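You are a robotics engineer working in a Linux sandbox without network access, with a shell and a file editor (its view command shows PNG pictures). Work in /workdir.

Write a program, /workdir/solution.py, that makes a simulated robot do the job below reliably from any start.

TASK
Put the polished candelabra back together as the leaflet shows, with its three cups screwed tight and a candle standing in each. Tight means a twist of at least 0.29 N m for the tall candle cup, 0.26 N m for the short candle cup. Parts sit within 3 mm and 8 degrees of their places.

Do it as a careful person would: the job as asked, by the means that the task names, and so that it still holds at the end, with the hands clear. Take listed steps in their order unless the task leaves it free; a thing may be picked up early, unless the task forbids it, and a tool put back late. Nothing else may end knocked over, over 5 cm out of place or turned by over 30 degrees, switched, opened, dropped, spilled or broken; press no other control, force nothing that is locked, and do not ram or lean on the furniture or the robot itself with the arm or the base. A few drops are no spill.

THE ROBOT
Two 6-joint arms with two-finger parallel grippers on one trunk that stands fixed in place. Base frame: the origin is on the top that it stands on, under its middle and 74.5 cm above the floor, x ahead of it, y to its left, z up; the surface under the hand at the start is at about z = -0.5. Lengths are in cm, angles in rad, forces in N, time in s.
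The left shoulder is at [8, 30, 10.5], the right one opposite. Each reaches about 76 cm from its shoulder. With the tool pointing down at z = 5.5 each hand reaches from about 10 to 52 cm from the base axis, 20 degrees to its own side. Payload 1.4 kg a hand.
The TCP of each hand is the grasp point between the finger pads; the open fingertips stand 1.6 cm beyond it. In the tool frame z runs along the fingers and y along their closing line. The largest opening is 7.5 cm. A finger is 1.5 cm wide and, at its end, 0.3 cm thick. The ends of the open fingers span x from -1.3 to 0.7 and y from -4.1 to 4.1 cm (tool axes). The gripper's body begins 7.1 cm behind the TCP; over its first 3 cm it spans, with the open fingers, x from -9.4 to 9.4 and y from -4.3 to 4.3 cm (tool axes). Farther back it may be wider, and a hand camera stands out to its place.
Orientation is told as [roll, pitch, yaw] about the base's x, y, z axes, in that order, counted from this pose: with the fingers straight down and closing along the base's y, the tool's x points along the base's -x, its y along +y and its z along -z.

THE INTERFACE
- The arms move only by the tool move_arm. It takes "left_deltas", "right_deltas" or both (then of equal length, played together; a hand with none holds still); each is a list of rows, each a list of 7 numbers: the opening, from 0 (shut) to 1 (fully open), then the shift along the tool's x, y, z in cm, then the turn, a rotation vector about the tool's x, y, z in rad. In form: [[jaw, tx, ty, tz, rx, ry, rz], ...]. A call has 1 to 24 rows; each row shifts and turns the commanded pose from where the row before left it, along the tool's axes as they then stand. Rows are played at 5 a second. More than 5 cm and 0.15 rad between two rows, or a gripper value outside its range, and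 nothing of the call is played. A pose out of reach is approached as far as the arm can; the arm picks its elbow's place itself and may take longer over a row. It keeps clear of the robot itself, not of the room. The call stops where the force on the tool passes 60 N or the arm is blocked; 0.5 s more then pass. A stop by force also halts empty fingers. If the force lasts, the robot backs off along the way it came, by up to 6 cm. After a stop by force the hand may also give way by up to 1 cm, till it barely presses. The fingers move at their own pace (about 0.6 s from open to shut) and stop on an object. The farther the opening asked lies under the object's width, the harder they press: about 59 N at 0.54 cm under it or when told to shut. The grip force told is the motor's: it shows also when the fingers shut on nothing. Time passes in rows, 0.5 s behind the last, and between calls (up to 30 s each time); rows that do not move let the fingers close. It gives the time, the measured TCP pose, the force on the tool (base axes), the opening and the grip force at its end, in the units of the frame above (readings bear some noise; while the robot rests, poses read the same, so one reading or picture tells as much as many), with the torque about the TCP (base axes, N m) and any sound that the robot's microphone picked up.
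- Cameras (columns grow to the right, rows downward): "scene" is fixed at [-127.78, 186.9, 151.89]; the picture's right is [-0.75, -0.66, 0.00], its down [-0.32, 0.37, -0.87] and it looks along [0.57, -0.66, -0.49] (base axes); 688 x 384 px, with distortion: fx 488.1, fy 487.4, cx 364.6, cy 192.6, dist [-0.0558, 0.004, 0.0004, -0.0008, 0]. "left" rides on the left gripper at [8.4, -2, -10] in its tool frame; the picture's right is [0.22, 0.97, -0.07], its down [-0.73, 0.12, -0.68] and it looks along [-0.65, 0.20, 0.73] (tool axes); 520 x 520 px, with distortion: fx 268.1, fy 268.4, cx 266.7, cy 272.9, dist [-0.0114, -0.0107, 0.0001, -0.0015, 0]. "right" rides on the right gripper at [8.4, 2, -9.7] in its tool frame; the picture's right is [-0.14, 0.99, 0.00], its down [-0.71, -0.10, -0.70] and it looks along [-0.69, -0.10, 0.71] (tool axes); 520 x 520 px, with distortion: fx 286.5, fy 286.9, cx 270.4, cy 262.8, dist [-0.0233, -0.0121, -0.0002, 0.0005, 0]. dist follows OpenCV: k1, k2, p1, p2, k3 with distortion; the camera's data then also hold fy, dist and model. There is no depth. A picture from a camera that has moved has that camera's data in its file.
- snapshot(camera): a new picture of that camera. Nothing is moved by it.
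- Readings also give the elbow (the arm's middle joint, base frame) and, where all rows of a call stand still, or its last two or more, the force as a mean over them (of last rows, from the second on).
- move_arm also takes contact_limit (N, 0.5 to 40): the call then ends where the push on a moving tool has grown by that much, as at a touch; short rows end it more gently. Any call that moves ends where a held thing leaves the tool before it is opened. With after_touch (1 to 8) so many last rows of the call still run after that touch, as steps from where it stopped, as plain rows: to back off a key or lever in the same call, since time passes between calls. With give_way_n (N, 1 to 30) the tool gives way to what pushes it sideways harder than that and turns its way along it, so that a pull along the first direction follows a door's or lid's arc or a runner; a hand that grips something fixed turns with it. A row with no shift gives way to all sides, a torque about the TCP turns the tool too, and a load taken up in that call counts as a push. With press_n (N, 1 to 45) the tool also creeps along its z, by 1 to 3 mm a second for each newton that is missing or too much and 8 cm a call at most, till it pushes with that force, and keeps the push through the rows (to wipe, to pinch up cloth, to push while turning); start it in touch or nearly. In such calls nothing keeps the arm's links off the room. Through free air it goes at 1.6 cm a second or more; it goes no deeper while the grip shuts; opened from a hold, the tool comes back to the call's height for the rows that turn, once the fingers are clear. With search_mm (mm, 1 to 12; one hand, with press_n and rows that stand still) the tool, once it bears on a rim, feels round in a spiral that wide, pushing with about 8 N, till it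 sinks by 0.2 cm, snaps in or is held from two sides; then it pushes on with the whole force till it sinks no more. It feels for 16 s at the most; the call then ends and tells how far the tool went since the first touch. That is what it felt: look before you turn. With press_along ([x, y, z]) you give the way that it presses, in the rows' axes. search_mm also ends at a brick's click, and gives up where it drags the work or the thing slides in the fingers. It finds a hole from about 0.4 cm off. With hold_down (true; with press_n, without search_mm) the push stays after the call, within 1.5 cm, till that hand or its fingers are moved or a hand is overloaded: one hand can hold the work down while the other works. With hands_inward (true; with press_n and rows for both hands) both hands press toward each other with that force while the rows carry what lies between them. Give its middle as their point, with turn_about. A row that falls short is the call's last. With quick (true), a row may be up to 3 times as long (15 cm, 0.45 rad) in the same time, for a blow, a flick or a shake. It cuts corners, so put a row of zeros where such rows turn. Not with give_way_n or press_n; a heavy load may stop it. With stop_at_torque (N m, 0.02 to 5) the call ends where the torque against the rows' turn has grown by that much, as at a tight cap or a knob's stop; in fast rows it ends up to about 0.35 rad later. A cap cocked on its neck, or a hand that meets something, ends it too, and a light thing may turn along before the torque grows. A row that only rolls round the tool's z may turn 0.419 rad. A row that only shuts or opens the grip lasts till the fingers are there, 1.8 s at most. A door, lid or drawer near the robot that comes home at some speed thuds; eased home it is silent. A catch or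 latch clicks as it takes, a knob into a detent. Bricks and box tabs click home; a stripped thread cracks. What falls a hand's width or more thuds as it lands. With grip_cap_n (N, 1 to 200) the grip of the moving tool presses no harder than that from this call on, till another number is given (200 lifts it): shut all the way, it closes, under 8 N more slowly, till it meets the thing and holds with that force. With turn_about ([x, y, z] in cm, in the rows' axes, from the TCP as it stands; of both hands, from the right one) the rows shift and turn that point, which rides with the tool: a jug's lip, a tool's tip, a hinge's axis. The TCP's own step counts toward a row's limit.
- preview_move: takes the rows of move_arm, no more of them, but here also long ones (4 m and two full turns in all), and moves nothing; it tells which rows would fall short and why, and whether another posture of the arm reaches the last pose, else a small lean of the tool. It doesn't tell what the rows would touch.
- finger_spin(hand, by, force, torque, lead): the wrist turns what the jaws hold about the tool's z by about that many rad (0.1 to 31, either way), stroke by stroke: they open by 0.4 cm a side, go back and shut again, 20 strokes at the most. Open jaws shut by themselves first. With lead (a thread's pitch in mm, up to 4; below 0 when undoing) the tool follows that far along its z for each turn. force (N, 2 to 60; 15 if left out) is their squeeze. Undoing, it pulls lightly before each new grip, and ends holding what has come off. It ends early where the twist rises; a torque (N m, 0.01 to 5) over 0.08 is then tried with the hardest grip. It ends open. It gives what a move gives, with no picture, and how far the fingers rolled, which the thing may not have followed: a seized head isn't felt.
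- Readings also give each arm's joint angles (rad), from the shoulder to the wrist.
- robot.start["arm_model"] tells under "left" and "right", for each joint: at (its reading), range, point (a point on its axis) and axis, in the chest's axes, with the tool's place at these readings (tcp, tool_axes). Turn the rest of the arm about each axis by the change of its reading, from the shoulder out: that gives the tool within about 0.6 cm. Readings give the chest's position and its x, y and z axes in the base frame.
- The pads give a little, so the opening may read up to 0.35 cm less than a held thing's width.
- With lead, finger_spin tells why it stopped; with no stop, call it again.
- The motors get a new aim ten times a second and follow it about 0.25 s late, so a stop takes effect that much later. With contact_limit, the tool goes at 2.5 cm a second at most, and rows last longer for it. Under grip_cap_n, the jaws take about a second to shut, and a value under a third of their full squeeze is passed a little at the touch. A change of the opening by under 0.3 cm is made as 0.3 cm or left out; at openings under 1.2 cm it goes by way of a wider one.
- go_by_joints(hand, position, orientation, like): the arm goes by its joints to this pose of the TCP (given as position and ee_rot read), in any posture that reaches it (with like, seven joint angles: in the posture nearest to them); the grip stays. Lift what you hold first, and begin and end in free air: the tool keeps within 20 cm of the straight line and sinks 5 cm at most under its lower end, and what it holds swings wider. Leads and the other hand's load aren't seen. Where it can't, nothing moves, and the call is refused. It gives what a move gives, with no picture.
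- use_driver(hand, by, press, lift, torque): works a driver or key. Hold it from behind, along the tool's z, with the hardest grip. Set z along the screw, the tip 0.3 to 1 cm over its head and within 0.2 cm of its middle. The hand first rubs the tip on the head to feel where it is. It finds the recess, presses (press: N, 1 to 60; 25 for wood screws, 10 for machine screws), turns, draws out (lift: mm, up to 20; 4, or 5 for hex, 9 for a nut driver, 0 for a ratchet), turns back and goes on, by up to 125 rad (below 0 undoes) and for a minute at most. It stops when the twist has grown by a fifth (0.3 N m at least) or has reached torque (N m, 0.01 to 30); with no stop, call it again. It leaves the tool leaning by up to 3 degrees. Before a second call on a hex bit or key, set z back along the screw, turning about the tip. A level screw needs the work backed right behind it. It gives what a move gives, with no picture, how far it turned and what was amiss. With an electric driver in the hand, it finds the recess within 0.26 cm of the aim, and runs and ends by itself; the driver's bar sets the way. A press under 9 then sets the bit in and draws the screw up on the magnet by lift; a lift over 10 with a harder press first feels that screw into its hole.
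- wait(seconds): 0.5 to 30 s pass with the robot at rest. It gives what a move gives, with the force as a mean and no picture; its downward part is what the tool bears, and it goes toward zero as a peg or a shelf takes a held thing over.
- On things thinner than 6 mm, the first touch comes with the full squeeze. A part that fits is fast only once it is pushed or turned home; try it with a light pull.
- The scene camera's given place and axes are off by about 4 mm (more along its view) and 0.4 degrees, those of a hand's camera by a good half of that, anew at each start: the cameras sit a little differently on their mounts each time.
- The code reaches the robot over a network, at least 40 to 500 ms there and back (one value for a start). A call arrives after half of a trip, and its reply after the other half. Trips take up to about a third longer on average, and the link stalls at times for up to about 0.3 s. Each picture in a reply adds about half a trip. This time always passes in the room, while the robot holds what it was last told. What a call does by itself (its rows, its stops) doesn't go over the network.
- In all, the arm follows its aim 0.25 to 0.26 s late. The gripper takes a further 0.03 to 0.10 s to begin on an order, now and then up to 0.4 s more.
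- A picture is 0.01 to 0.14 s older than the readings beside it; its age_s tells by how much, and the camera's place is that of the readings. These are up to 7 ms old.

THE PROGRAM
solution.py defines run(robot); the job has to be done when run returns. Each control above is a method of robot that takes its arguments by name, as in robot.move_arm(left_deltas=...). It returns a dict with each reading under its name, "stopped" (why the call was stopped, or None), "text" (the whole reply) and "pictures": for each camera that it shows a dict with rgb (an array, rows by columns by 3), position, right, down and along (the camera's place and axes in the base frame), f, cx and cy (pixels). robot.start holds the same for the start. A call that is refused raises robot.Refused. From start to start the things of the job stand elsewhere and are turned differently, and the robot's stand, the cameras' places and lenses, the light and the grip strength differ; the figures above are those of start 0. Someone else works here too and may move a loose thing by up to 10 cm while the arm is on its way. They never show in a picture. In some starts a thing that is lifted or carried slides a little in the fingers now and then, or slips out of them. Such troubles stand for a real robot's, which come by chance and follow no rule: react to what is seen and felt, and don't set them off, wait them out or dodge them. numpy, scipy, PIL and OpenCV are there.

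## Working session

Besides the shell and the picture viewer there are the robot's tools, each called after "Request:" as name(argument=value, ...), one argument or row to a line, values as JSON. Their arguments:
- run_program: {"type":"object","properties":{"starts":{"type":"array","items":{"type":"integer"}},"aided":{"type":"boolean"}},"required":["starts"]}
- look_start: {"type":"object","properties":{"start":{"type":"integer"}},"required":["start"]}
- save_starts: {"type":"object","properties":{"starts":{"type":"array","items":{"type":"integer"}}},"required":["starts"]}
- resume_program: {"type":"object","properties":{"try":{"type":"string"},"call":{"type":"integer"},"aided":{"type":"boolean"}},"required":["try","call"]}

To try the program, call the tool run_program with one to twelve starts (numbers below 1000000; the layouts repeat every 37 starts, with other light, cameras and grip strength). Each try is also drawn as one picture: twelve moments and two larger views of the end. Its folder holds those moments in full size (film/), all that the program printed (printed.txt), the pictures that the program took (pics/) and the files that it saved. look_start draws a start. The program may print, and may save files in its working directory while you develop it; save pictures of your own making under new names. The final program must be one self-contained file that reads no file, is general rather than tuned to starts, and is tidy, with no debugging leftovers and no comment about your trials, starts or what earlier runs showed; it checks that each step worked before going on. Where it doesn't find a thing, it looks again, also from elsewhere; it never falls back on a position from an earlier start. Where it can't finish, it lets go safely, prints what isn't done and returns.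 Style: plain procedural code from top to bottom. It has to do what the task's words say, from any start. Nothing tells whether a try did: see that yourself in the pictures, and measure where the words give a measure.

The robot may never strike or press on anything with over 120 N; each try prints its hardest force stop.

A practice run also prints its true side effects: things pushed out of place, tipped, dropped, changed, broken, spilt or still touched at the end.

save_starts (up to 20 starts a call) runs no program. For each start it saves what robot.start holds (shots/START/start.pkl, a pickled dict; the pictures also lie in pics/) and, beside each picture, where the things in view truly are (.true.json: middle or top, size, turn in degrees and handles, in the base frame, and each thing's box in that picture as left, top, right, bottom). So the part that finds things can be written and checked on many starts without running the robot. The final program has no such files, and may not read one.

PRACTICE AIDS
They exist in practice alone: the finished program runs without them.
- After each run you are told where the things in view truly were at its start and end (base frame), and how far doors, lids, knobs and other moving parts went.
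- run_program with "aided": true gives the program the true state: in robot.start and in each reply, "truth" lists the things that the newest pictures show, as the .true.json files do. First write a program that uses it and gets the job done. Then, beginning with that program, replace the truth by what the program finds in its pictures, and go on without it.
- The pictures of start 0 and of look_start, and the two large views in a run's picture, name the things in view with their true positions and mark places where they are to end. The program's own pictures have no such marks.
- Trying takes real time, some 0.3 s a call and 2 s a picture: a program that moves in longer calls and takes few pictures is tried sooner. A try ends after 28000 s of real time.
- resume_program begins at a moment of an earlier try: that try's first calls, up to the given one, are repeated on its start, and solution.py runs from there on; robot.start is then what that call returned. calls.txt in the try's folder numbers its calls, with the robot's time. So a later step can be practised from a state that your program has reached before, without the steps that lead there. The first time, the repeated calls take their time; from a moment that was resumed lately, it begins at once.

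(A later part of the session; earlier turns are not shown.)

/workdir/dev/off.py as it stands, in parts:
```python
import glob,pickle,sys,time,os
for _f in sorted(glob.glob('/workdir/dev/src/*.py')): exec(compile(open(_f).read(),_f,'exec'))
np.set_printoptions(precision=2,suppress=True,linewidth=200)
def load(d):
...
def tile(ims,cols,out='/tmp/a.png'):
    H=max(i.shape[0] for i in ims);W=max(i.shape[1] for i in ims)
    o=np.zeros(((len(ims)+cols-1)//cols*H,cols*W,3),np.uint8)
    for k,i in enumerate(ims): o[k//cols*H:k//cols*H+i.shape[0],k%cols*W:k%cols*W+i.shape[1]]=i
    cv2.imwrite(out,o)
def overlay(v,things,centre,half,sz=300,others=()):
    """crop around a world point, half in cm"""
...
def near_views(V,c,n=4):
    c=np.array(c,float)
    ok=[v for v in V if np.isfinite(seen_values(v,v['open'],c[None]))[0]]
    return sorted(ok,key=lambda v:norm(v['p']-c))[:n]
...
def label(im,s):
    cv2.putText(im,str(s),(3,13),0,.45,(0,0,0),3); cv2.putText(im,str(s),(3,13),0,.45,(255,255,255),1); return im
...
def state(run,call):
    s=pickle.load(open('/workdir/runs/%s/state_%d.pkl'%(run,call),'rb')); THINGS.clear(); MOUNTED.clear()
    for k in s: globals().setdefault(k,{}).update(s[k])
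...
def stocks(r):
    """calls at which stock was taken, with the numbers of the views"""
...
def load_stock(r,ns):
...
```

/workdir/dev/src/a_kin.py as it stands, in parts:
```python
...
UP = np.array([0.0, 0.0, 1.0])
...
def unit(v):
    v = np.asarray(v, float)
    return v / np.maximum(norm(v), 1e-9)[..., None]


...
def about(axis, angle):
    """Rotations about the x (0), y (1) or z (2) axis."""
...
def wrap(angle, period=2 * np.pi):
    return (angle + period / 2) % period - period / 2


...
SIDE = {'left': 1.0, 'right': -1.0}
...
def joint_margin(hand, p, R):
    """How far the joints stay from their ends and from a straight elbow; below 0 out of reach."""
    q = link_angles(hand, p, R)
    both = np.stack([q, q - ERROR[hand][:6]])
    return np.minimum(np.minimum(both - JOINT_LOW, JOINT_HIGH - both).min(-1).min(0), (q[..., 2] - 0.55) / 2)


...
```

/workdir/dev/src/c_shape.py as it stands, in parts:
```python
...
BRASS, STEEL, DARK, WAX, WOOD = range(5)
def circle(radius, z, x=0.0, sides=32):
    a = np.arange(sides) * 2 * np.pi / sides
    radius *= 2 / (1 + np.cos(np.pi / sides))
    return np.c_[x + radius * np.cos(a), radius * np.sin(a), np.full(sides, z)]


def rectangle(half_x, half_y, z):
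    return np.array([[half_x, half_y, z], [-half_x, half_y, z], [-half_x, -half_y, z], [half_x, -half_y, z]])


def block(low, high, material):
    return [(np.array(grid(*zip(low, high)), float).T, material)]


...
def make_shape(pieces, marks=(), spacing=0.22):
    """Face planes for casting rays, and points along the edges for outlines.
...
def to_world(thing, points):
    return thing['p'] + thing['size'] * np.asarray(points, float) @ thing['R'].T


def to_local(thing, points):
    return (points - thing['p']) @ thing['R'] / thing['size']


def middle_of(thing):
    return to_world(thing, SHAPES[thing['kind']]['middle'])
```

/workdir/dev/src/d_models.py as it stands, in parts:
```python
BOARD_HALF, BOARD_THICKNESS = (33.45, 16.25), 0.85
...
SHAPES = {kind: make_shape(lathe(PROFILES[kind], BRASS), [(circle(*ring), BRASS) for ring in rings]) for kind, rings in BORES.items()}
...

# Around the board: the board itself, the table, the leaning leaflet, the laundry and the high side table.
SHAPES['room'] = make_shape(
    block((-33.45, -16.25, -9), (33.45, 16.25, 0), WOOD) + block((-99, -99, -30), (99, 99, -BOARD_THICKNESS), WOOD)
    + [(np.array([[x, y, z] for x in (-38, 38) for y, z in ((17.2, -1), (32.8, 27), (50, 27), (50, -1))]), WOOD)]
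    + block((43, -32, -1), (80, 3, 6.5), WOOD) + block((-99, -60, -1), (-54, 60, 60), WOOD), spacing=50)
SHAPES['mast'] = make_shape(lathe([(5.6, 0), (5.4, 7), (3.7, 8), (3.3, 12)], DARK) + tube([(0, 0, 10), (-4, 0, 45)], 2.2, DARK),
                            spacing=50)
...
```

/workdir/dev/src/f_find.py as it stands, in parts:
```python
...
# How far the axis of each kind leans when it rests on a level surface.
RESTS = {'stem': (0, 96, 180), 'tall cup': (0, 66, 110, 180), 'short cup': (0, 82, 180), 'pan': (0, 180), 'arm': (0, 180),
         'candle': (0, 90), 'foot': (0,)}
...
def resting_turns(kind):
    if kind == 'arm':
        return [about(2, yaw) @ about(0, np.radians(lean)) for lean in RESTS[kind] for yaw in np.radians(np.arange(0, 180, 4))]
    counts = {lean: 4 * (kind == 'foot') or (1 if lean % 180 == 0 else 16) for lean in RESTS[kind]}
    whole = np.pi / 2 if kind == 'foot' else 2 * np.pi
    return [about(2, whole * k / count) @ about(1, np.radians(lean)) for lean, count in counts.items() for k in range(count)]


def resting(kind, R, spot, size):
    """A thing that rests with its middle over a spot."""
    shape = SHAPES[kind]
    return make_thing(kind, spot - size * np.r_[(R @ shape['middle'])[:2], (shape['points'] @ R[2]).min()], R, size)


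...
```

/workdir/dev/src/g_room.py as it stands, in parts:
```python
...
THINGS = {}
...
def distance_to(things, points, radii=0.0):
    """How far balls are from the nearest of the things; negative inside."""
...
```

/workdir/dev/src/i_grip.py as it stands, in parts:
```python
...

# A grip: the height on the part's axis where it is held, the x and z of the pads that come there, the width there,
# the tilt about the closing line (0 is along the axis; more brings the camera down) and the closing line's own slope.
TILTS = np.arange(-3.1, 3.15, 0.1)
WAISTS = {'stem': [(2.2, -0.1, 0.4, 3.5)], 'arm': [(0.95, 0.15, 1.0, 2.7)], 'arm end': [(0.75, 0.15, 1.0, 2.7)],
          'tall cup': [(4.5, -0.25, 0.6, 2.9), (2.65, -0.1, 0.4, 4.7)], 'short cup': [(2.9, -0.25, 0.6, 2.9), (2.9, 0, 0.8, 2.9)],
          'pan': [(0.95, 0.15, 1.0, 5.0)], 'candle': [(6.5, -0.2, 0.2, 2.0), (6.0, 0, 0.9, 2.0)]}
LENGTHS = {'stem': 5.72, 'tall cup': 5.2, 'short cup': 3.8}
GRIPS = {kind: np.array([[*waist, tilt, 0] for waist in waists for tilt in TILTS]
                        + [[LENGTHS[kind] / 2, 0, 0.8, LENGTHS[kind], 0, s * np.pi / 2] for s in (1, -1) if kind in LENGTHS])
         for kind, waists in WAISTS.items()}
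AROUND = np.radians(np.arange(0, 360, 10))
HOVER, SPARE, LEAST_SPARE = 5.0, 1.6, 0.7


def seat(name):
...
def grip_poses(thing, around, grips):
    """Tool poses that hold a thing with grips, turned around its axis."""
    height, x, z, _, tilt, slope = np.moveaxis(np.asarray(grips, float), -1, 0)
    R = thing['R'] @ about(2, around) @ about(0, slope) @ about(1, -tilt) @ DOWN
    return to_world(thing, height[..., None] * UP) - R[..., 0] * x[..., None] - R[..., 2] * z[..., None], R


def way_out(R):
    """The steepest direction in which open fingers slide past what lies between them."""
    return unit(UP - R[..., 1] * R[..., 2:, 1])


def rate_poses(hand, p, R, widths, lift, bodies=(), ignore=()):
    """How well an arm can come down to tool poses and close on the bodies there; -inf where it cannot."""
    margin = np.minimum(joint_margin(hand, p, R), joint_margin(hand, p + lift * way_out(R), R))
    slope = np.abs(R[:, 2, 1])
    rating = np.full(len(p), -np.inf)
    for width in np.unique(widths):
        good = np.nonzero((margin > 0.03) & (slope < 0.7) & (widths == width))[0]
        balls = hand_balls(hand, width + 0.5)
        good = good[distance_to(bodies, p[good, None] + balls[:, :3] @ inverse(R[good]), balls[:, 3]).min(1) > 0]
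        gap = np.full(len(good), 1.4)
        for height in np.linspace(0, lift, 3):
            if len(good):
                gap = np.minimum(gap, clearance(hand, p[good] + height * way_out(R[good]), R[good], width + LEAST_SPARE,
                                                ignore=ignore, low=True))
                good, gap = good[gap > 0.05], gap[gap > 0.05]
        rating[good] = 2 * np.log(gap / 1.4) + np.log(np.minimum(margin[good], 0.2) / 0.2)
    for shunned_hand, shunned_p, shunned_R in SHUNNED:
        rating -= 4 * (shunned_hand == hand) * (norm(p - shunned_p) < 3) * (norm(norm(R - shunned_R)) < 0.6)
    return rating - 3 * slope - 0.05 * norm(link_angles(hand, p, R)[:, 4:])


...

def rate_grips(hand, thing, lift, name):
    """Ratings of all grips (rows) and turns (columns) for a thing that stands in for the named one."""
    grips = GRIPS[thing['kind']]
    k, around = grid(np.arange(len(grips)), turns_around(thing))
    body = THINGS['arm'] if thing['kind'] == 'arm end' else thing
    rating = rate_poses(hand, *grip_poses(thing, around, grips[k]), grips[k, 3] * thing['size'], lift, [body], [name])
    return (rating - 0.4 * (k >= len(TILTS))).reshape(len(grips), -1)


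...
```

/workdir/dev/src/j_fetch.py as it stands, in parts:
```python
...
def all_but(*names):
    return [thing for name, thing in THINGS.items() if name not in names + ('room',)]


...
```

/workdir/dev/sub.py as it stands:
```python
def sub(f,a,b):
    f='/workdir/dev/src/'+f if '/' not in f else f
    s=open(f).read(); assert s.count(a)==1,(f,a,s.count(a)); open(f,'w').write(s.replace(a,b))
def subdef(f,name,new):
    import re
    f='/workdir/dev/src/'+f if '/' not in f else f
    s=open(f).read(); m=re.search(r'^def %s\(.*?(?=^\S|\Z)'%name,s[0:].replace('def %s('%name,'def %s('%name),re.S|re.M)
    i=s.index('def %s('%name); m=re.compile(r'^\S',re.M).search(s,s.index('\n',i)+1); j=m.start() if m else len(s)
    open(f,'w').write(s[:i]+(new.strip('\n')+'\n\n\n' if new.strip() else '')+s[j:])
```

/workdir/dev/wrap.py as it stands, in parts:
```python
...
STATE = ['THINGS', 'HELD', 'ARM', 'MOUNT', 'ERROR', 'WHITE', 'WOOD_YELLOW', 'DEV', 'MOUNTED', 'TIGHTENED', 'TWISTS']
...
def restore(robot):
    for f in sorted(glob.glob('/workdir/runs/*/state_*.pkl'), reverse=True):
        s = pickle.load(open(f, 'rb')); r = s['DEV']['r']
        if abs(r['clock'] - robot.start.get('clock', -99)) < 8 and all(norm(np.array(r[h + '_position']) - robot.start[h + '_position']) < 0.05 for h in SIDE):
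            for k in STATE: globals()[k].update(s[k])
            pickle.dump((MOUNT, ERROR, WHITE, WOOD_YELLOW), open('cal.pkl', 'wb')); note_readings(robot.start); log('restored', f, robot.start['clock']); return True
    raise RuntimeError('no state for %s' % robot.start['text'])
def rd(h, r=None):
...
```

View /workdir/runs/022_start37009/film.png

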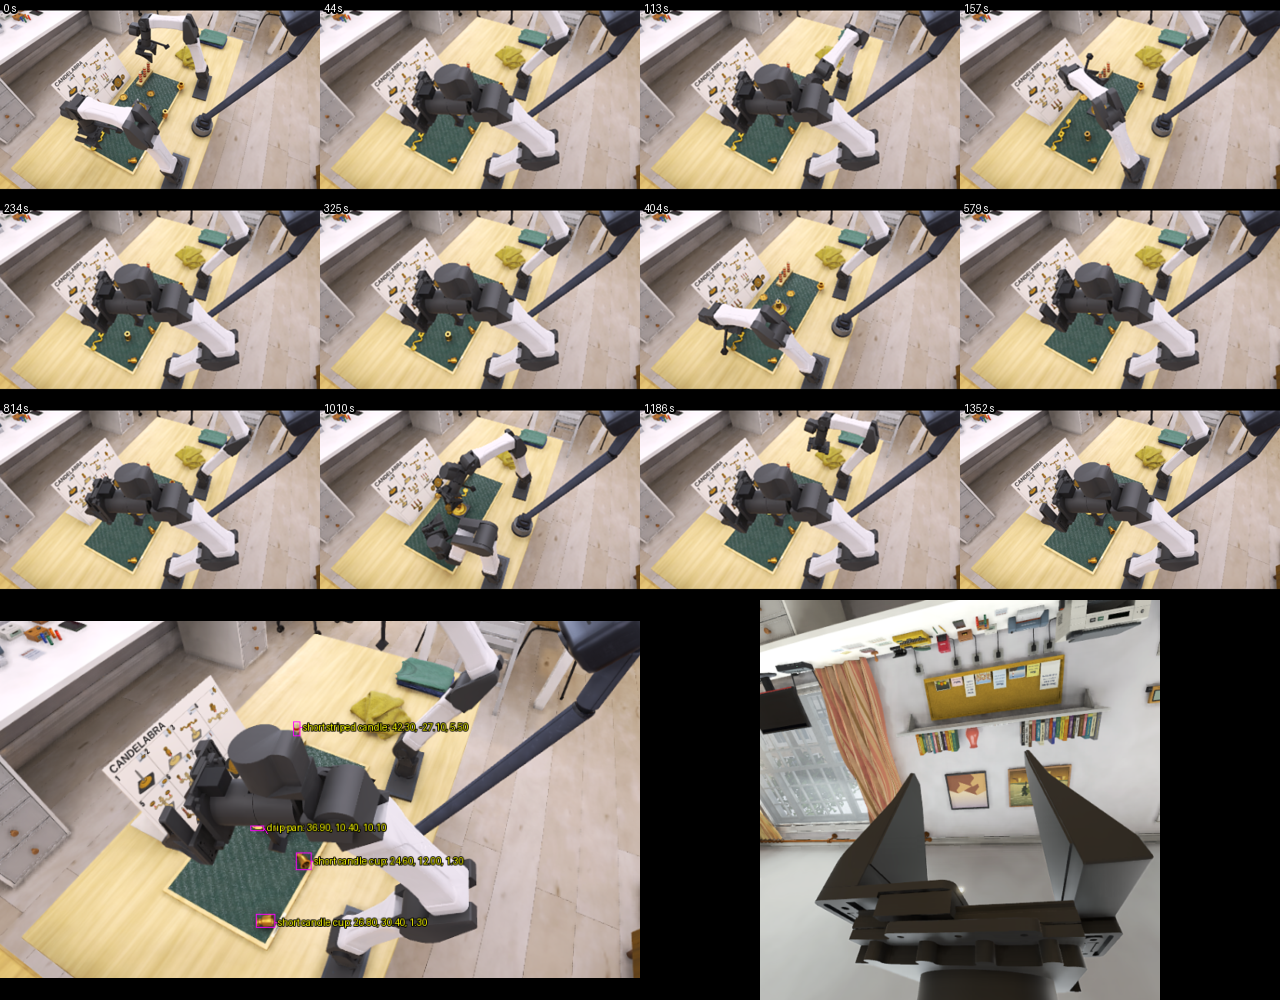

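```bash
cd /workdir/dev; ./lg 022_start37009 30 56 'down' 170; ./lg 022_start37009 520 700 'down|near|foot' 170
```

```text
38 board [35.39 1.99 .16] .966221931097646 [array([5.52, 29.28, -.45]), array([5.84, -30.36, -.47])]
38 foot [.06 -.09 0.] [0. 0. -.4] .69 yaw -.4
38 STOCK ['candle likely .88', 'candle likely .85', 'candle likely .84', 'arm resting .82', 'tall cup resting .92', 'short cup resting .90', 'pan resting .86', 'short cup
38 found stem [20.26 .53 2.93] [.01 0. 1.]
38 found arm [47.18 23.33 1.62] [.01 0. 1.]
38 found tall cup [17.96 -22.27 2.77] [-0. -0. 1.]
38 found left pan [47.74 -2.76 .58] [-.01 .01 1.]
38 found right pan [33.58 -11.47 .77] [-0. 0. 1.]
38 found left cup [26.03 30.13 1.6] [-.87 -.44 .21]
38 found right cup [23.85 11.52 1.64] [-.76 .6 .24]
38 found left candle [42.75 -17.41 5.79] [-0. -0. 1.]
38 found middle candle [42.19 -22.41 5.72] [-0. -0. 1.]
38 found right candle [41.63 -27.38 5.79] [-0. 0. 1.]
38 SAVE before stem
39 plan stem right [2.2 -.1 .4 3.5 .6 0.] -1.2 refused 0 None
42 pick look stem 16 .80 [.02 -.1 .02] [-.1 -0. -.7]
48 pick look stem 17 .84 [-.04 .13 -.03] [-.1 -.1 -.2]
52 at grip [-.03 -.02 -0.] lag [-.02 -.02 -.06] F [1. .4 -.9] T [-.02 .02 0.] w 5.00 g 0
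53 shut [-.14 -.19 -.08] lag [-.13 -.19 -.15] F [.5 .8 -.3] T [.02 -.01 .03] w 3.31 g 55
55 held 18 .31 [-.08 -.48 -.55] [-7.3 -.9 2.1]
55 TROUBLE stem the stem is not in the fingers as it should be 
520 pick look left pan 166 .75 [-.27 -.16 -.08] [.5 -.1 2.1]
527 pick look left pan 167 .86 [.09 .12 -.07] [.7 -.1 -4.5]
530 at grip [.06 -.02 .02] lag [.07 -.02 -.11] F [.3 .4 .1] T [0. .01 .02] w 6.40 g 0
531 shut [-.04 .06 -.02] lag [-.03 .06 -.14] F [.2 .4 -.2] T [.03 .05 .01] w 4.54 g 55
533 held 168 .76 [-.1 -.12 .1] [-1.6 .5 .4]
537 watch d 12.8 along -.08 up .12
539 arm [-0. -0. -0.] [-0. 0. -.1]
539 held 169 .60 [.19 .24 -.12] [.7 -1.2 1.4]
539 pin [.01 .03 -.12]
542 arm [-0. -0. -0.] [-0. 0. -.1]
542 held 171 .59 [.17 .29 -.03] [1.3 -.3 -.7]
542 pin [.06 .08 -.18]
542 line up [-.1 -.46 .27] 1.5
545 arm [-0. -0. -0.] [-0. 0. -.1]
545 held 173 .52 [.19 .26 .08] [0. -1.7 1.6]
545 pin [.1 .07 -.17]
545 line up [-.27 -.37 .17] 1.8
548 arm [-0. -0. -0.] [-0. 0. -.2]
548 held 175 .73 [-.61 -.93 .88] [-1.8 3.3 -3.2]
548 pin [-.01 -0. .01]
548 line up [.5 .58 -1.19] 3.2
552 arm [-0. -0. -0.] [-0. 0. -.7]
552 held 177 .79 [.04 .01 -.1] [-.3 -.9 .1]
552 pin [-0. .01 .01]
552 line up [0. .05 .3] .8
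555 DROP line_up [36.53 9.85 12.14]
557 TROUBLE left pan dropped 
597 arm [-0. -0. -0.] [-0. 0. -.7]
597 STOCK ['candle likely .83', 'candle likely .83', 'pan likely .80', 'candle likely .79', 'short cup resting .89', 'short cup resting .75', 'pan anyhow .44']
597 found left pan [36.39 9.99 10.21] [-.01 -.02 1.]
597 found right pan [49.52 -1.84 2.97] [-.96 .18 -.24]
597 found left cup [26.04 30.02 1.68] [-.88 -.41 .24]
597 found right cup [23.84 11.55 1.58] [-.77 .59 .23]
597 found left candle [42.69 -17.45 5.79] [-0. -0. 1.]
597 found middle candle [42.16 -22.48 5.78] [-.01 -0. 1.]
597 found right candle [41.64 -27.49 5.73] [-0. 0. 1.]
597 SAVE before right pan
597 TROUBLE right pan no hand can take the pan 
631 arm [-0. -0. -0.] [-0. 0. -.7]
631 seat left pan .83 [.03 .05 -.12] [2.8 -.4 .5]
631 STOCK ['candle likely .89', 'candle likely .88', 'candle likely .86', 'short cup resting .91', 'short cup resting .77']
631 found left cup [26.02 30.17 1.77] [-.88 -.44 .2]
631 found right cup [23.85 11.49 1.67] [-.76 .62 .2]
631 found left candle [42.69 -17.53 5.67] [0. -0. 1.]
631 found middle candle [42.12 -22.47 5.75] [-0. -0. 1.]
631 found right candle [41.6 -27.49 5.75] [0. 0. 1.]
631 SAVE before right pan
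631 TROUBLE right pan no pan was found 
657 REGAIN right [.06 -.77 1.51 -3.12 .46 2.54]
666 arm [-0. -0. -0.] [-0. 0. -.7]
666 seat left pan .83 [.05 .15 -.11] [2.6 -1.1 .4]
666 STOCK ['candle likely .81', 'candle likely .80', 'candle likely .74', 'short cup resting .86', 'short cup resting .75']
666 found left cup [26.01 30.11 1.84] [-.88 -.43 .2]
666 found right cup [23.9 11.48 1.52] [-.77 .59 .24]
666 found left candle [42.78 -17.57 5.85] [.01 -0. 1.]
666 found middle candle [42.13 -22.49 5.73] [-0. -0. 1.]
666 found right candle [41.6 -27.44 5.7] [-0. -0. 1.]
666 SAVE before right pan
666 TROUBLE right pan no pan was found 
700 arm [-0. -0. -0.] [-0. -0. -.7]
700 seat left pan .83 [.03 -.01 -.01] [1.6 -2.6 2.4]
700 STOCK ['candle likely .90', 'candle likely .88', 'candle likely .86', 'short cup resting .85', 'short cup resting .82']
700 found left cup [25.99 30.16 1.83] [-.88 -.43 .2]
700 found right cup [23.84 11.43 1.74] [-.76 .62 .2]
700 found left candle [42.74 -17.44 5.71] [-0. -0. 1.]
700 found middle candle [42.22 -22.46 5.66] [-0. -0. 1.]
700 found right candle [41.71 -27.48 5.52] [-0. -0. 1.]
700 SAVE before right pan
700 TROUBLE right pan no pan was found 
700 END ['right pan', 'left cup', 'right cup', 'left candle', 'middle candle', 'right candle'] ['stem', 'stem', 'arm', 'tall cup', 'tall cup', 'tall cup', 'left pan', 'ri
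```

```bash
cd /workdir/dev; grep -E 'found (left|right) pan|plan (left|right) pan|found tall' ../runs/022_start37009/log.txt | cut -c1-120; cat > /tmp/q.py <<'E'
exec(open('/workdir/dev/off.py').read())
r='022_start37009'
S=stocks(r); print({k:(v[0],v[-1]) for k,v in S.items() if v})
V,T=load_stock(r,S[631])
for t in T: print(t['kind'],t['c'],t['tilt'])
c=np.array([51.3,-3.2,1.])
print(to_local(THINGS['board'],c))
tile([label(overlay(v,[],c,9,330),v['n']) for v in near_views(V,c,8)],4)
E
OMP_NUM_THREADS=1 python3 /tmp/q.py
```

```text
[38 79s c28] found tall cup [ 17.96 -22.27   2.77] [-0. -0.  1.]
[38 79s c28] found left pan [47.74 -2.76  0.58] [-0.01  0.01  1.  ]
[38 79s c28] found right pan [ 33.58 -11.47   0.77] [-0.  0.  1.]
[105 219s c45] found tall cup [ 17.9  -22.36   2.67] [ 0.   -0.01  1.  ]
[105 219s c45] found left pan [47.71 -2.85  0.67] [-0.02  0.    1.  ]
[105 219s c45] found right pan [ 33.59 -11.5    0.73] [0. 0. 1.]
[156 325s c61] found tall cup [ 17.93 -22.32   2.76] [-0. -0.  1.]
[156 325s c61] found left pan [47.66 -2.75  0.57] [-0.  0.  1.]
[156 325s c61] found right pan [ 33.53 -11.53   0.84] [-0.  0.  1.]
[262 500s c82] found tall cup [ 17.91 -22.38   2.68] [ 0. -0.  1.]
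[262 500s c82] found left pan [ 33.58 -11.5    0.73] [-0.  0.  1.]
[367 678s c101] found tall cup [ 17.89 -22.08   2.74] [-0. -0.  1.]
[367 678s c101] found left pan [51.21 -3.38  0.61] [0.07 0.04 1.  ]
[367 678s c101] found right pan [ 33.55 -11.48   0.76] [0. 0. 1.]
[406 775s c116] found tall cup [ 23.15 -21.88   2.67] [ 0. -0.  1.]
[406 775s c116] found left pan [ 33.6  -11.52   0.63] [-0.  0.  1.]
[460 889s c131] found tall cup [ 23.4  -21.9    2.82] [ 0.01 -0.    1.  ]
[460 889s c131] found left pan [ 33.62 -11.48   0.81] [0. 0. 1.]
[517 970s c137] plan left pan right [0.95 0.15 1.   5.   0.7  0.  ] -0.5 refused 0 None
[597 1111s c161] found left pan [36.39  9.99 10.21] [-0.01 -0.02  1.  ]
[597 1111s c161] found right pan [49.52 -1.84  2.97] [-0.96  0.18 -0.24]
{38: (0, 15), 105: (19, 34), 156: (38, 53), 262: (68, 83), 367: (100, 115), 406: (117, 132), 460: (135, 150), 597: (179, 194), 631: (195, 210), 666: (211, 226), 700: (227, 242)}
stem [35.29  1.99  5.91] 0
arm [35.29  1.99  9.81] 0
candle [ 42.71 -17.27   5.71] 0
pan [51.22 -3.11  0.71] 6
candle [ 42.24 -22.37   5.71] 0
pan [36.13 10.09 10.31] 0
candle [ 41.78 -27.37   5.71] 0
tall cup [35.39  1.99 12.51] 0
short cup [25.9  30.02  1.51] 78
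foot [35.39  1.99  5.61] 0
short cup [23.82 11.61  1.51] 78
[ 3.73 16.92  0.87]
```

View /tmp/a.png

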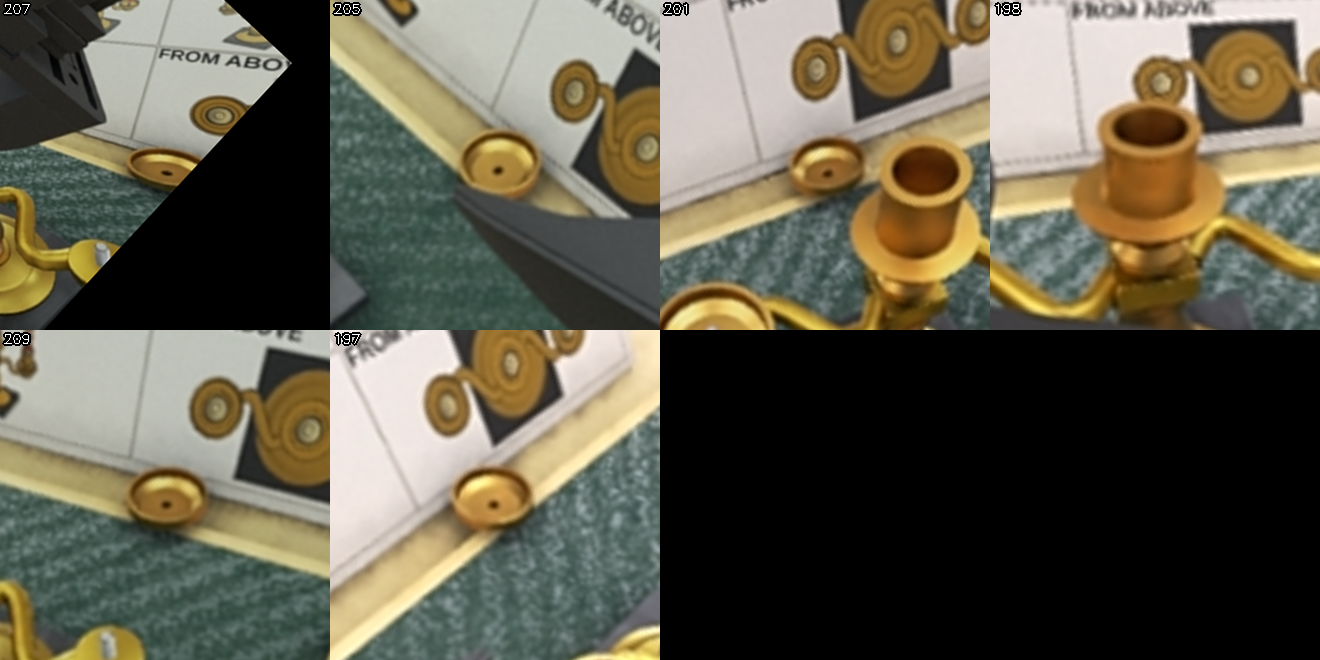

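```bash
cd /workdir; ls shots | head -30; python3 - <<'E'
import json,glob,numpy as np
np.set_printoptions(precision=2,suppress=True,linewidth=200)
for s in sorted(glob.glob('shots/*'),key=lambda s:int(s.split('/')[1])):
    T={}
    for f in glob.glob(s+'/**/*.true.json',recursive=True):
        d=json.load(open(f))
        for t in (d if isinstance(d,list) else d.get('things',[])): T[t['name']]=t
    if s.endswith('/0'): print(list(T)); print([t for n,t in T.items() if 'leaf' in n])
    b=T.get('green project board'); l=[t for n,t in T.items() if 'leaf' in n]
    if b and l:
        l=l[0]; a=np.radians(b['yaw']); R=np.array([[np.cos(a),-np.sin(a),0],[np.sin(a),np.cos(a),0],[0,0,1]]); sc=max(b['size'])/66.9
        print(s,'scale %.3f'%sc,(np.array(l['centre'])-b['centre'])@R,(np.array(l['centre'])-b['centre'])@R/sc,l['size'],l['yaw']-b['yaw'],l['tilt'])
E
```

```text
0
1
10
11
2
3
37
4
41
48
5
6
7
8
85
9
['turned stem', 'scrolled arm', 'short striped candle', 'drip pan', 'tall candle cup', 'short candle cup', 'green project board', 'candelabra foot', 'candelabra leaflet', 'yellow t-shirt']
[{'name': 'candelabra leaflet', 'centre': [60.9, 1.9, 12.8], 'size': [42.0, 19.3, 26.5], 'yaw': -93.0, 'tilt': 0, 'foot_top_z': [-0.5, 26.1], 'box': [-28, 255, 174, 565]}]
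shots/0 scale 0.984 [-0.07 28.03 11.7 ] [-0.07 28.5  11.9 ] [42.0, 19.3, 26.5] 0.0 0
shots/1 scale 1.018 [-0.52 28.45 11.6 ] [-0.51 27.95 11.4 ] [42.0, 19.3, 26.5] 0.0 0
shots/2 scale 1.031 [ 0.34 29.03 11.7 ] [ 0.33 28.15 11.34] [42.0, 19.3, 26.5] 1.0 0
shots/3 scale 1.021 [12.31 28.38 11.6 ] [12.06 27.79 11.36] [42.0, 19.3, 26.5] 0.0 0
shots/4 scale 0.979 [ 0.02 28.02 11.8 ] [ 0.02 28.62 12.05] [42.0, 19.3, 26.5] 0.0 0
shots/5 scale 1.000 [ 0.11 28.01 11.7 ] [ 0.11 28.01 11.7 ] [42.0, 19.3, 26.5] 0.0 0
shots/6 scale 1.027 [-0.19 28.1  11.7 ] [-0.19 27.36 11.39] [42.0, 19.3, 26.5] 0.0 0
shots/7 scale 1.028 [-1.54 28.24 11.7 ] [-1.5  27.46 11.38] [42.0, 19.3, 26.5] 0.0 0
shots/8 scale 1.006 [-0.61 28.56 11.6 ] [-0.61 28.39 11.53] [42.0, 19.3, 26.5] 2.0 0
shots/9 scale 0.966 [-0.04 28.15 11.7 ] [-0.04 29.15 12.12] [42.0, 19.3, 26.5] 0.0 0
shots/10 scale 1.001 [-2.77 28.35 11.7 ] [-2.76 28.31 11.68] [42.0, 19.3, 26.5] -1.0 0
shots/11 scale 1.033 [-0.17 28.13 11.6 ] [-0.17 27.23 11.23] [42.0, 19.3, 26.5] 0.0 0
shots/37 scale 0.984 [-0.07 28.03 11.7 ] [-0.07 28.5  11.9 ] [42.0, 19.3, 26.5] 0.0 0
shots/41 scale 0.979 [ 0.02 28.02 11.8 ] [ 0.02 28.62 12.05] [42.0, 19.3, 26.5] 0.0 0
shots/48 scale 1.033 [-0.17 28.13 11.6 ] [-0.17 27.23 11.23] [42.0, 19.3, 26.5] 0.0 0
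shots/85 scale 1.033 [-0.17 28.13 11.6 ] [-0.17 27.23 11.23] [42.0, 19.3, 26.5] 0.0 0
```

```bash
cd /workdir/dev; grep -E 'found left cup' ../runs/022_start37000/log.txt | tail -4 | cut -c1-120; grep -E 'found (arm|left pan)|STOCK' ../runs/022_start37005/log.txt | tail -9 | cut -c1-220; cat > /tmp/q.py <<'E'
exec(open('/workdir/dev/off.py').read())
ims=[]
for r,c,n in ('022_start37000',615,'left cup'),('022_start37005',152,'arm'):
    S=stocks(r)
    V,T=load_stock(r,S[c]); state(r,c)
    t=THINGS[n]
    print([(x['c'],x['tilt']) for x in T if x['kind']==t['kind']])
    ims+=[label(overlay(v,[t],middle_of(t),11,330),v['n']) for v in near_views(V,middle_of(t),4)]
tile(ims,4)
E
OMP_NUM_THREADS=1 python3 /tmp/q.py
```

```text
[510 802s c129] found left cup [14.55 24.65  1.05] [-0.32 -0.95  0.04]
[615 959s c142] found left cup [11.25 26.56  1.07] [-0.45 -0.87  0.22]
[650 1026s c152] found left cup [11.23 26.58  1.01] [-0.44 -0.86  0.24]
[684 1097s c162] found left cup [11.23 26.66  1.11] [-0.53 -0.84  0.1 ]
[152 300s c58] STOCK ['candle likely 0.84', 'candle likely 0.82', 'candle likely 0.82', 'tall cup resting 0.94', 'short cup resting 0.92', 'pan resting 0.85', 'pan resting 0.85', 'short cup resting 0.76', 'arm anyhow 0.5
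[152 300s c58] found arm [29.75  8.15  1.53] [ 0.01  0.03 -1.  ]
[152 300s c58] found left pan [33.27 12.67  1.05] [-0.  0.  1.]
[186 378s c71] STOCK ['candle likely 0.86', 'candle likely 0.84', 'candle likely 0.80', 'tall cup resting 0.92', 'short cup resting 0.90', 'pan resting 0.83', 'pan resting 0.79', 'short cup resting 0.76', 'arm anyhow 0.4
[186 378s c71] found arm [29.83  8.19  1.45] [ 0.01  0.03 -1.  ]
[186 378s c71] found left pan [33.33 12.66  0.93] [-0.02 -0.01  1.  ]
[220 458s c91] STOCK ['candle likely 0.90', 'candle likely 0.86', 'candle likely 0.80', 'tall cup resting 0.96', 'short cup resting 0.89', 'pan resting 0.81', 'pan resting 0.78', 'arm anyhow 0.52', 'short cup anyhow 0.70
[220 458s c91] found arm [29.79  8.25  1.32] [-0.    0.02 -1.  ]
[220 458s c91] found left pan [33.28 12.68  0.96] [-0. -0.  1.]
[(array([11.12, 26.38,  0.96]), 78), (array([ 28.64, -32.58,   0.96]), 78)]
[(array([29.93,  8.6 ,  1.46]), 139)]
```

View /tmp/a.png

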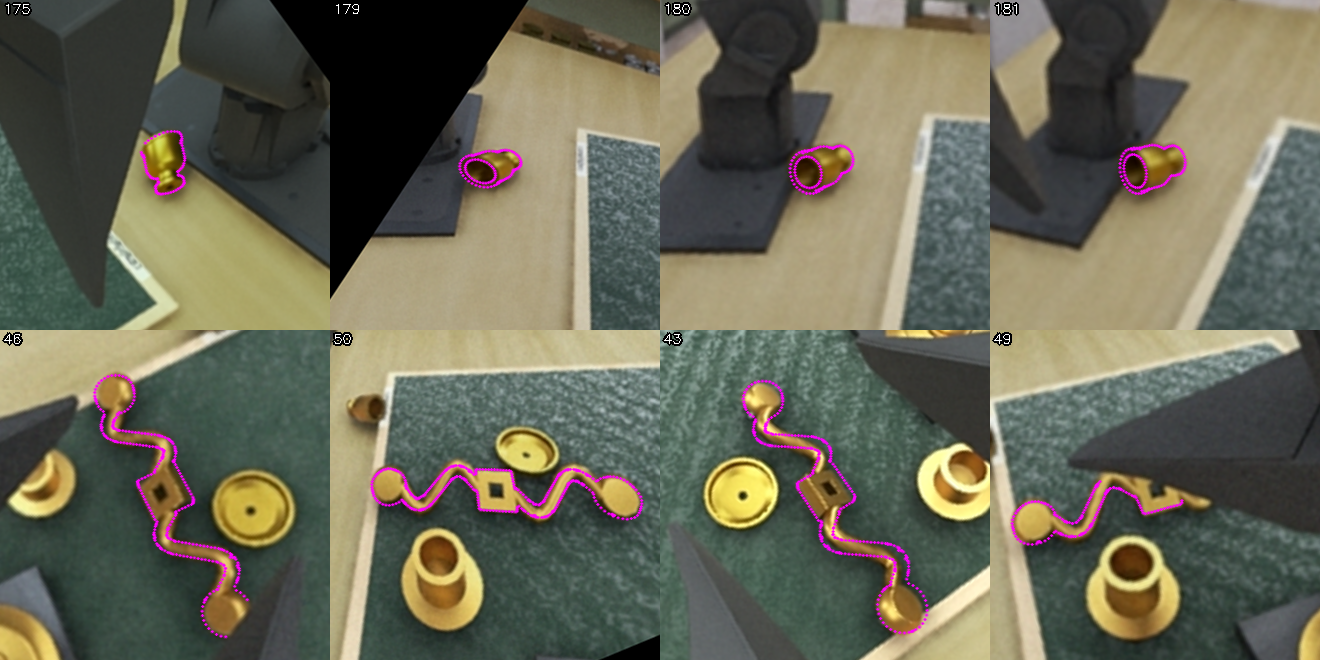

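```bash
cd /workdir/dev; cat > t9.py <<'E'
# map of where a resting part can be gripped: t9.py [extra]
exec(open('/workdir/dev/off.py').read())
import sys
state('022_start37000',615)
if len(sys.argv)>1: exec(sys.argv[1])
for n in 'left cup','right cup': THINGS.pop(n)
rng=np.random.default_rng(1); b=THINGS['board']; ims=[]
fixed=all_but()+[dict(THINGS[s+' plate'],kind='plinth') for s in SIDE]
for kind,lean in ('short cup',82),('pan',0),('candle',90),('stem',96):
    im=np.full((56*6,100*6,3),255,np.uint8); bad=n=0
    px=lambda p:(int((50-p[1])*6),int((60-p[0])*6))
    cv2.polylines(im,[np.array([px(p) for p in to_world(b,rectangle(*BOARD_HALF,0))])],True,(0,120,0))
    while n<150:
        # roll from a place on the board in a random direction till something stops it
        p=to_world(b,[rng.uniform(-30,30),rng.uniform(-14,14),0]); d=about(2,rng.uniform(0,7))[:,0]; R=about(2,rng.uniform(0,7))@about(1,np.radians(lean)); t=None; hit=False
        for s in np.arange(0,14,.1):
            c=p+s*d; off=(np.abs(to_local(b,c)[:2])-BOARD_HALF).max()>0
            u=resting(kind,R,c-off*BOARD_THICKNESS*UP,b['size']); P=to_world(u,SHAPES[kind]['points'][::7])
            if distance_to(fixed,P).min()<0 or (to_local(b,P)[:,1]*b['size']-.55*P[:,2]).max()>18.7: hit=True; break
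            t=u
        if t is None or (not hit and rng.uniform()<.85): continue
        n+=1; THINGS['x']=t
        r=max(rate_grips(h,t,HOVER,'x').max() for h in SIDE); THINGS.pop('x'); bad+=r==-np.inf
        m=middle_of(t); col=(0,0,255) if r==-np.inf else (0,160,255) if r<-5 else (0,180,0)
        cv2.circle(im,px(m),3,col,-1); cv2.line(im,px(m),px(t['p']),col)
    ims.append(label(im,'%s %d/%d'%(kind,bad,n))); print(kind,bad,n)
tile(ims,2)
E
time OMP_NUM_THREADS=1 python3 t9.py
```

```text
short cup 62 150
pan 40 150
candle 47 150
stem 48 150
real	2m31.603s
user	2m31.471s
sys	0m0.096s
```

View /tmp/a.png

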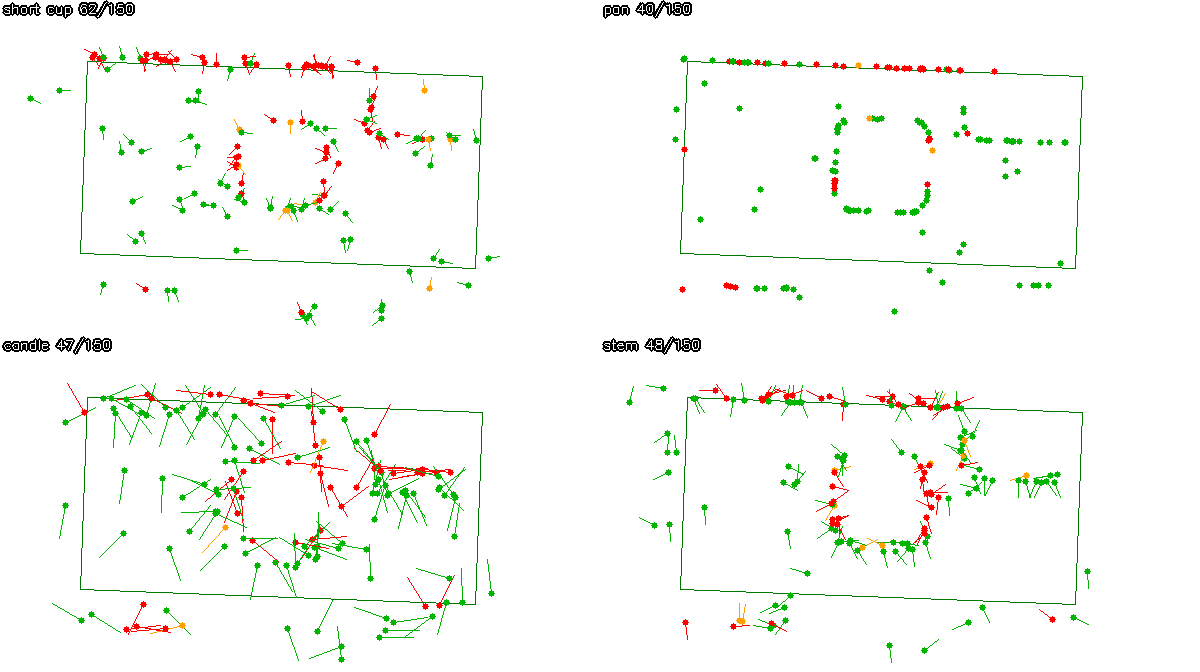

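```bash
cd /workdir/dev; cp -r src /tmp/src022; cat > /tmp/e.py <<'E'
exec(open('/workdir/dev/sub.py').read())
sub('d_models.py','''# Around the board: the board itself, the table, the leaning leaflet, the laundry and the high side table.
SHAPES['room'] = make_shape(
    block((-33.45, -16.25, -9), (33.45, 16.25, 0), WOOD) + block((-99, -99, -30), (99, 99, -BOARD_THICKNESS), WOOD)
    + [(np.array([[x, y, z] for x in (-38, 38) for y, z in ((17.2, -1), (32.8, 27), (50, 27), (50, -1))]), WOOD)]
    + block((43, -32, -1), (80, 3, 6.5), WOOD) + block((-99, -60, -1), (-54, 60, 60), WOOD), spacing=50)
''','''SHAPES['ground'] = make_shape(
    block((-33.45, -16.25, -9), (33.45, 16.25, 0), WOOD) + block((-99, -99, -30), (99, 99, -BOARD_THICKNESS), WOOD), spacing=50)

# The hands keep out of these zones around the board: the leaning leaflet, the laundry and the high side table.
SHAPES['fence'] = make_shape(
    [(np.array([[x, y, z] for x in (-38, 38) for y, z in ((18.1, -1), (33.3, 27), (50, 27), (50, -1))]), WOOD)]
    + block((42, -32, -1), (80, 3, 6.5), WOOD) + block((-99, -60, -1), (-53, 60, 60), WOOD), spacing=50)
''')
import re,glob
for f in glob.glob('/workdir/dev/src/*.py'):
    s=open(f).read(); open(f,'w').write(s.replace("'room'","'ground'"))
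sub('l_run.py',"""room=dict(board, kind='ground'), foot=dict(board, kind='foot'),
                  mast""","""ground=dict(board, kind='ground'), fence=dict(board, kind='fence', size=1.0),
                  foot=dict(board, kind='foot'), mast""")
sub('f_find.py',"'arm': (0, 180),","'arm': (0, 139),")
sub('f_find.py',"for lean in RESTS[kind] for yaw in np.radians(np.arange(0, 180, 4))]","for lean in RESTS[kind]\n                for yaw in np.radians(np.arange(0, 360 if lean else 180, 4))]")
sub('i_grip.py',open('/workdir/dev/src/i_grip.py').read().split('# A grip:')[1].split('AROUND =')[0],''' the height on the part's axis where it is held, the x and z of the pads that come there, the width there,
# a drawback, the tilt about the closing line (0 is along the axis; more brings the camera down) and that line's own slope.
TILTS = np.arange(-3.1, 3.15, 0.1)
ACROSS = {'stem': [(2.2, -0.1, 0.4, 3.5, 0)], 'arm': [(0.95, 0.15, 1.0, 2.7, 0)], 'arm end': [(0.75, 0.15, 1.0, 2.7, 0)],
          'tall cup': [(4.5, -0.25, 0.6, 2.9, 0), (2.65, -0.1, 0.4, 4.7, 0.4)], 'pan': [(0.95, 0.15, 1.0, 5.0, 0)],
          'short cup': [(2.9, -0.25, 0.6, 2.9, 0), (2.9, 0, 0.8, 2.9, 0.4), (0.4, 0, 1.0, 2.1, 2.5)],
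          'candle': [(6.5, -0.2, 0.2, 2.0, 0), (6.0, 0, 0.9, 2.0, 0.4), (9.0, 0, 0.9, 2.0, 2), (1.2, 0, 0.9, 2.0, 2)]}
LENGTHWISE = {'stem': (2.86, 0, 0.8, 5.72, 0.4), 'tall cup': (2.6, 0, 0.8, 5.2, 0.4), 'short cup': (1.9, 0, 0.8, 3.8, 0.4),
              'arm': (0.56, 0, 1.3, 1.3, 0.4)}
GRIPS = {kind: np.array([[*waist, tilt, 0] for waist in waists for tilt in TILTS]
                        + [[*LENGTHWISE[kind], 0, s * np.pi / 2] for s in (1, -1) if kind in LENGTHWISE])
         for kind, waists in ACROSS.items()}
WIDTH, DRAWBACK, TILT = 3, 4, 5
''')
sub('i_grip.py',"height, x, z, _, tilt, slope","height, x, z, _, _, tilt, slope")
subdef('i_grip.py','way_out','''def way_out(R, slant=0):
    """A direction in which open fingers slide past what lies between them: the steepest, or one slanted back along them."""
    return unit(UP - R[..., 1] * R[..., 2:, 1] - slant * R[..., 2])
''')
sub('i_grip.py',"def rate_poses(hand, p, R, widths, lift, bodies=(), ignore=()):","def rate_poses(hand, p, R, widths, lift, bodies=(), ignore=(), slant=0):")
sub('i_grip.py',"""    margin = np.minimum(joint_margin(hand, p, R), joint_margin(hand, p + lift * way_out(R), R))
    slope = np.abs(R[:, 2, 1])
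""","""    way, slope = way_out(R, slant), np.abs(R[:, 2, 1])
    margin = np.minimum(joint_margin(hand, p, R), joint_margin(hand, p + lift * way, R))
""")
sub('i_grip.py',"(slope < 0.7)","(slope < 0.8)")
sub('i_grip.py',"height * way_out(R[good]), R[good]","height * way[good], R[good]")
sub('i_grip.py',"def rate_grips(hand, thing, lift, name):","def rate_grips(hand, thing, lift, name, slant=0):")
sub('i_grip.py',"""grips[k, 3] * thing['size'], lift, [body], [name])
    return (rating - 0.4 * (k >= len(TILTS)))""","""grips[k, WIDTH] * thing['size'], lift, [body], [name], slant)
    return (rating - grips[k, DRAWBACK])""")
E
python3 /tmp/e.py; grep -n "grip\[3\]\|grips\[[^]]*, [34]\]\|holds\[:, 4\]\|\[4\]" src/*.py | cut -c1-150; cat >> off.py <<'E'
def upgrade():
    if 'room' in THINGS: THINGS['ground']=dict(THINGS.pop('room'),kind='ground'); THINGS['fence']=dict(THINGS['board'],kind='fence',size=1.0)
def state(run,call,f=state): f(run,call); upgrade()
def at_view(run,n,f=at_view): v=f(run,n); upgrade(); return v
E
python3 - <<'E'
exec(open('/workdir/dev/sub.py').read())
sub('/workdir/dev/wrap.py',"            for k in STATE: globals()[k].update(s[k])\n","            for k in STATE: globals()[k].update(s[k])\n            if 'room' in THINGS: THINGS['ground'] = dict(THINGS.pop('room'), kind='ground'); THINGS['fence'] = dict(THINGS['board'], kind='fence', size=1.0)\n")
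sub('/workdir/dev/t9.py',"r=max(rate_grips(h,t,HOVER,'x').max() for h in SIDE);","r=max(rate_grips(h,t,HOVER,'x').max() for h in SIDE)\n        if r<-5: r=max(r,*[rate_grips(h,t,HOVER,'x',3).max() for h in SIDE])\n        pass;")
sub('/workdir/dev/t9.py',"fixed=all_but()","fixed=all_but('fence')")
sub('/workdir/dev/t9.py',",('stem',96):",":")
E
time OMP_NUM_THREADS=1 python3 t9.py
```

```text
src/a_kin.py:123:    R = about(2, a[0]) @ about(1, pitch - np.pi) @ about(0, -a[4]) @ DOWN @ about(2, a[5])
src/i_grip.py:124:    awkward = np.abs(grips[:, 4] - 0.6)
src/i_grip.py:137:        if is_allowed(robot, hand, *grip_poses(part, turns[j], grips[k]), grips[k, 3]):
src/j_fetch.py:51:    width = grip[3] * thing['size']
src/k_mount.py:145:        rating = rate_grips(helper, handle, HOVER, part) + np.abs(np.outer(np.sin(holds[:, 4]), np.sin(turns)))
src/k_mount.py:206:    width = grip[3] * THINGS['arm']['size']
src/k_mount.py:230:    log('screw plan', hand, np.array([grip[4], first, span, hold_turn, hold[4]]))  #dev
src/k_mount.py:231:    helper, width = OTHER[hand], grip[3] * THINGS[name]['size']
short cup 28 150
pan 36 150
candle 23 150
real	2m35.461s
user	2m35.285s
sys	0m0.136s
```

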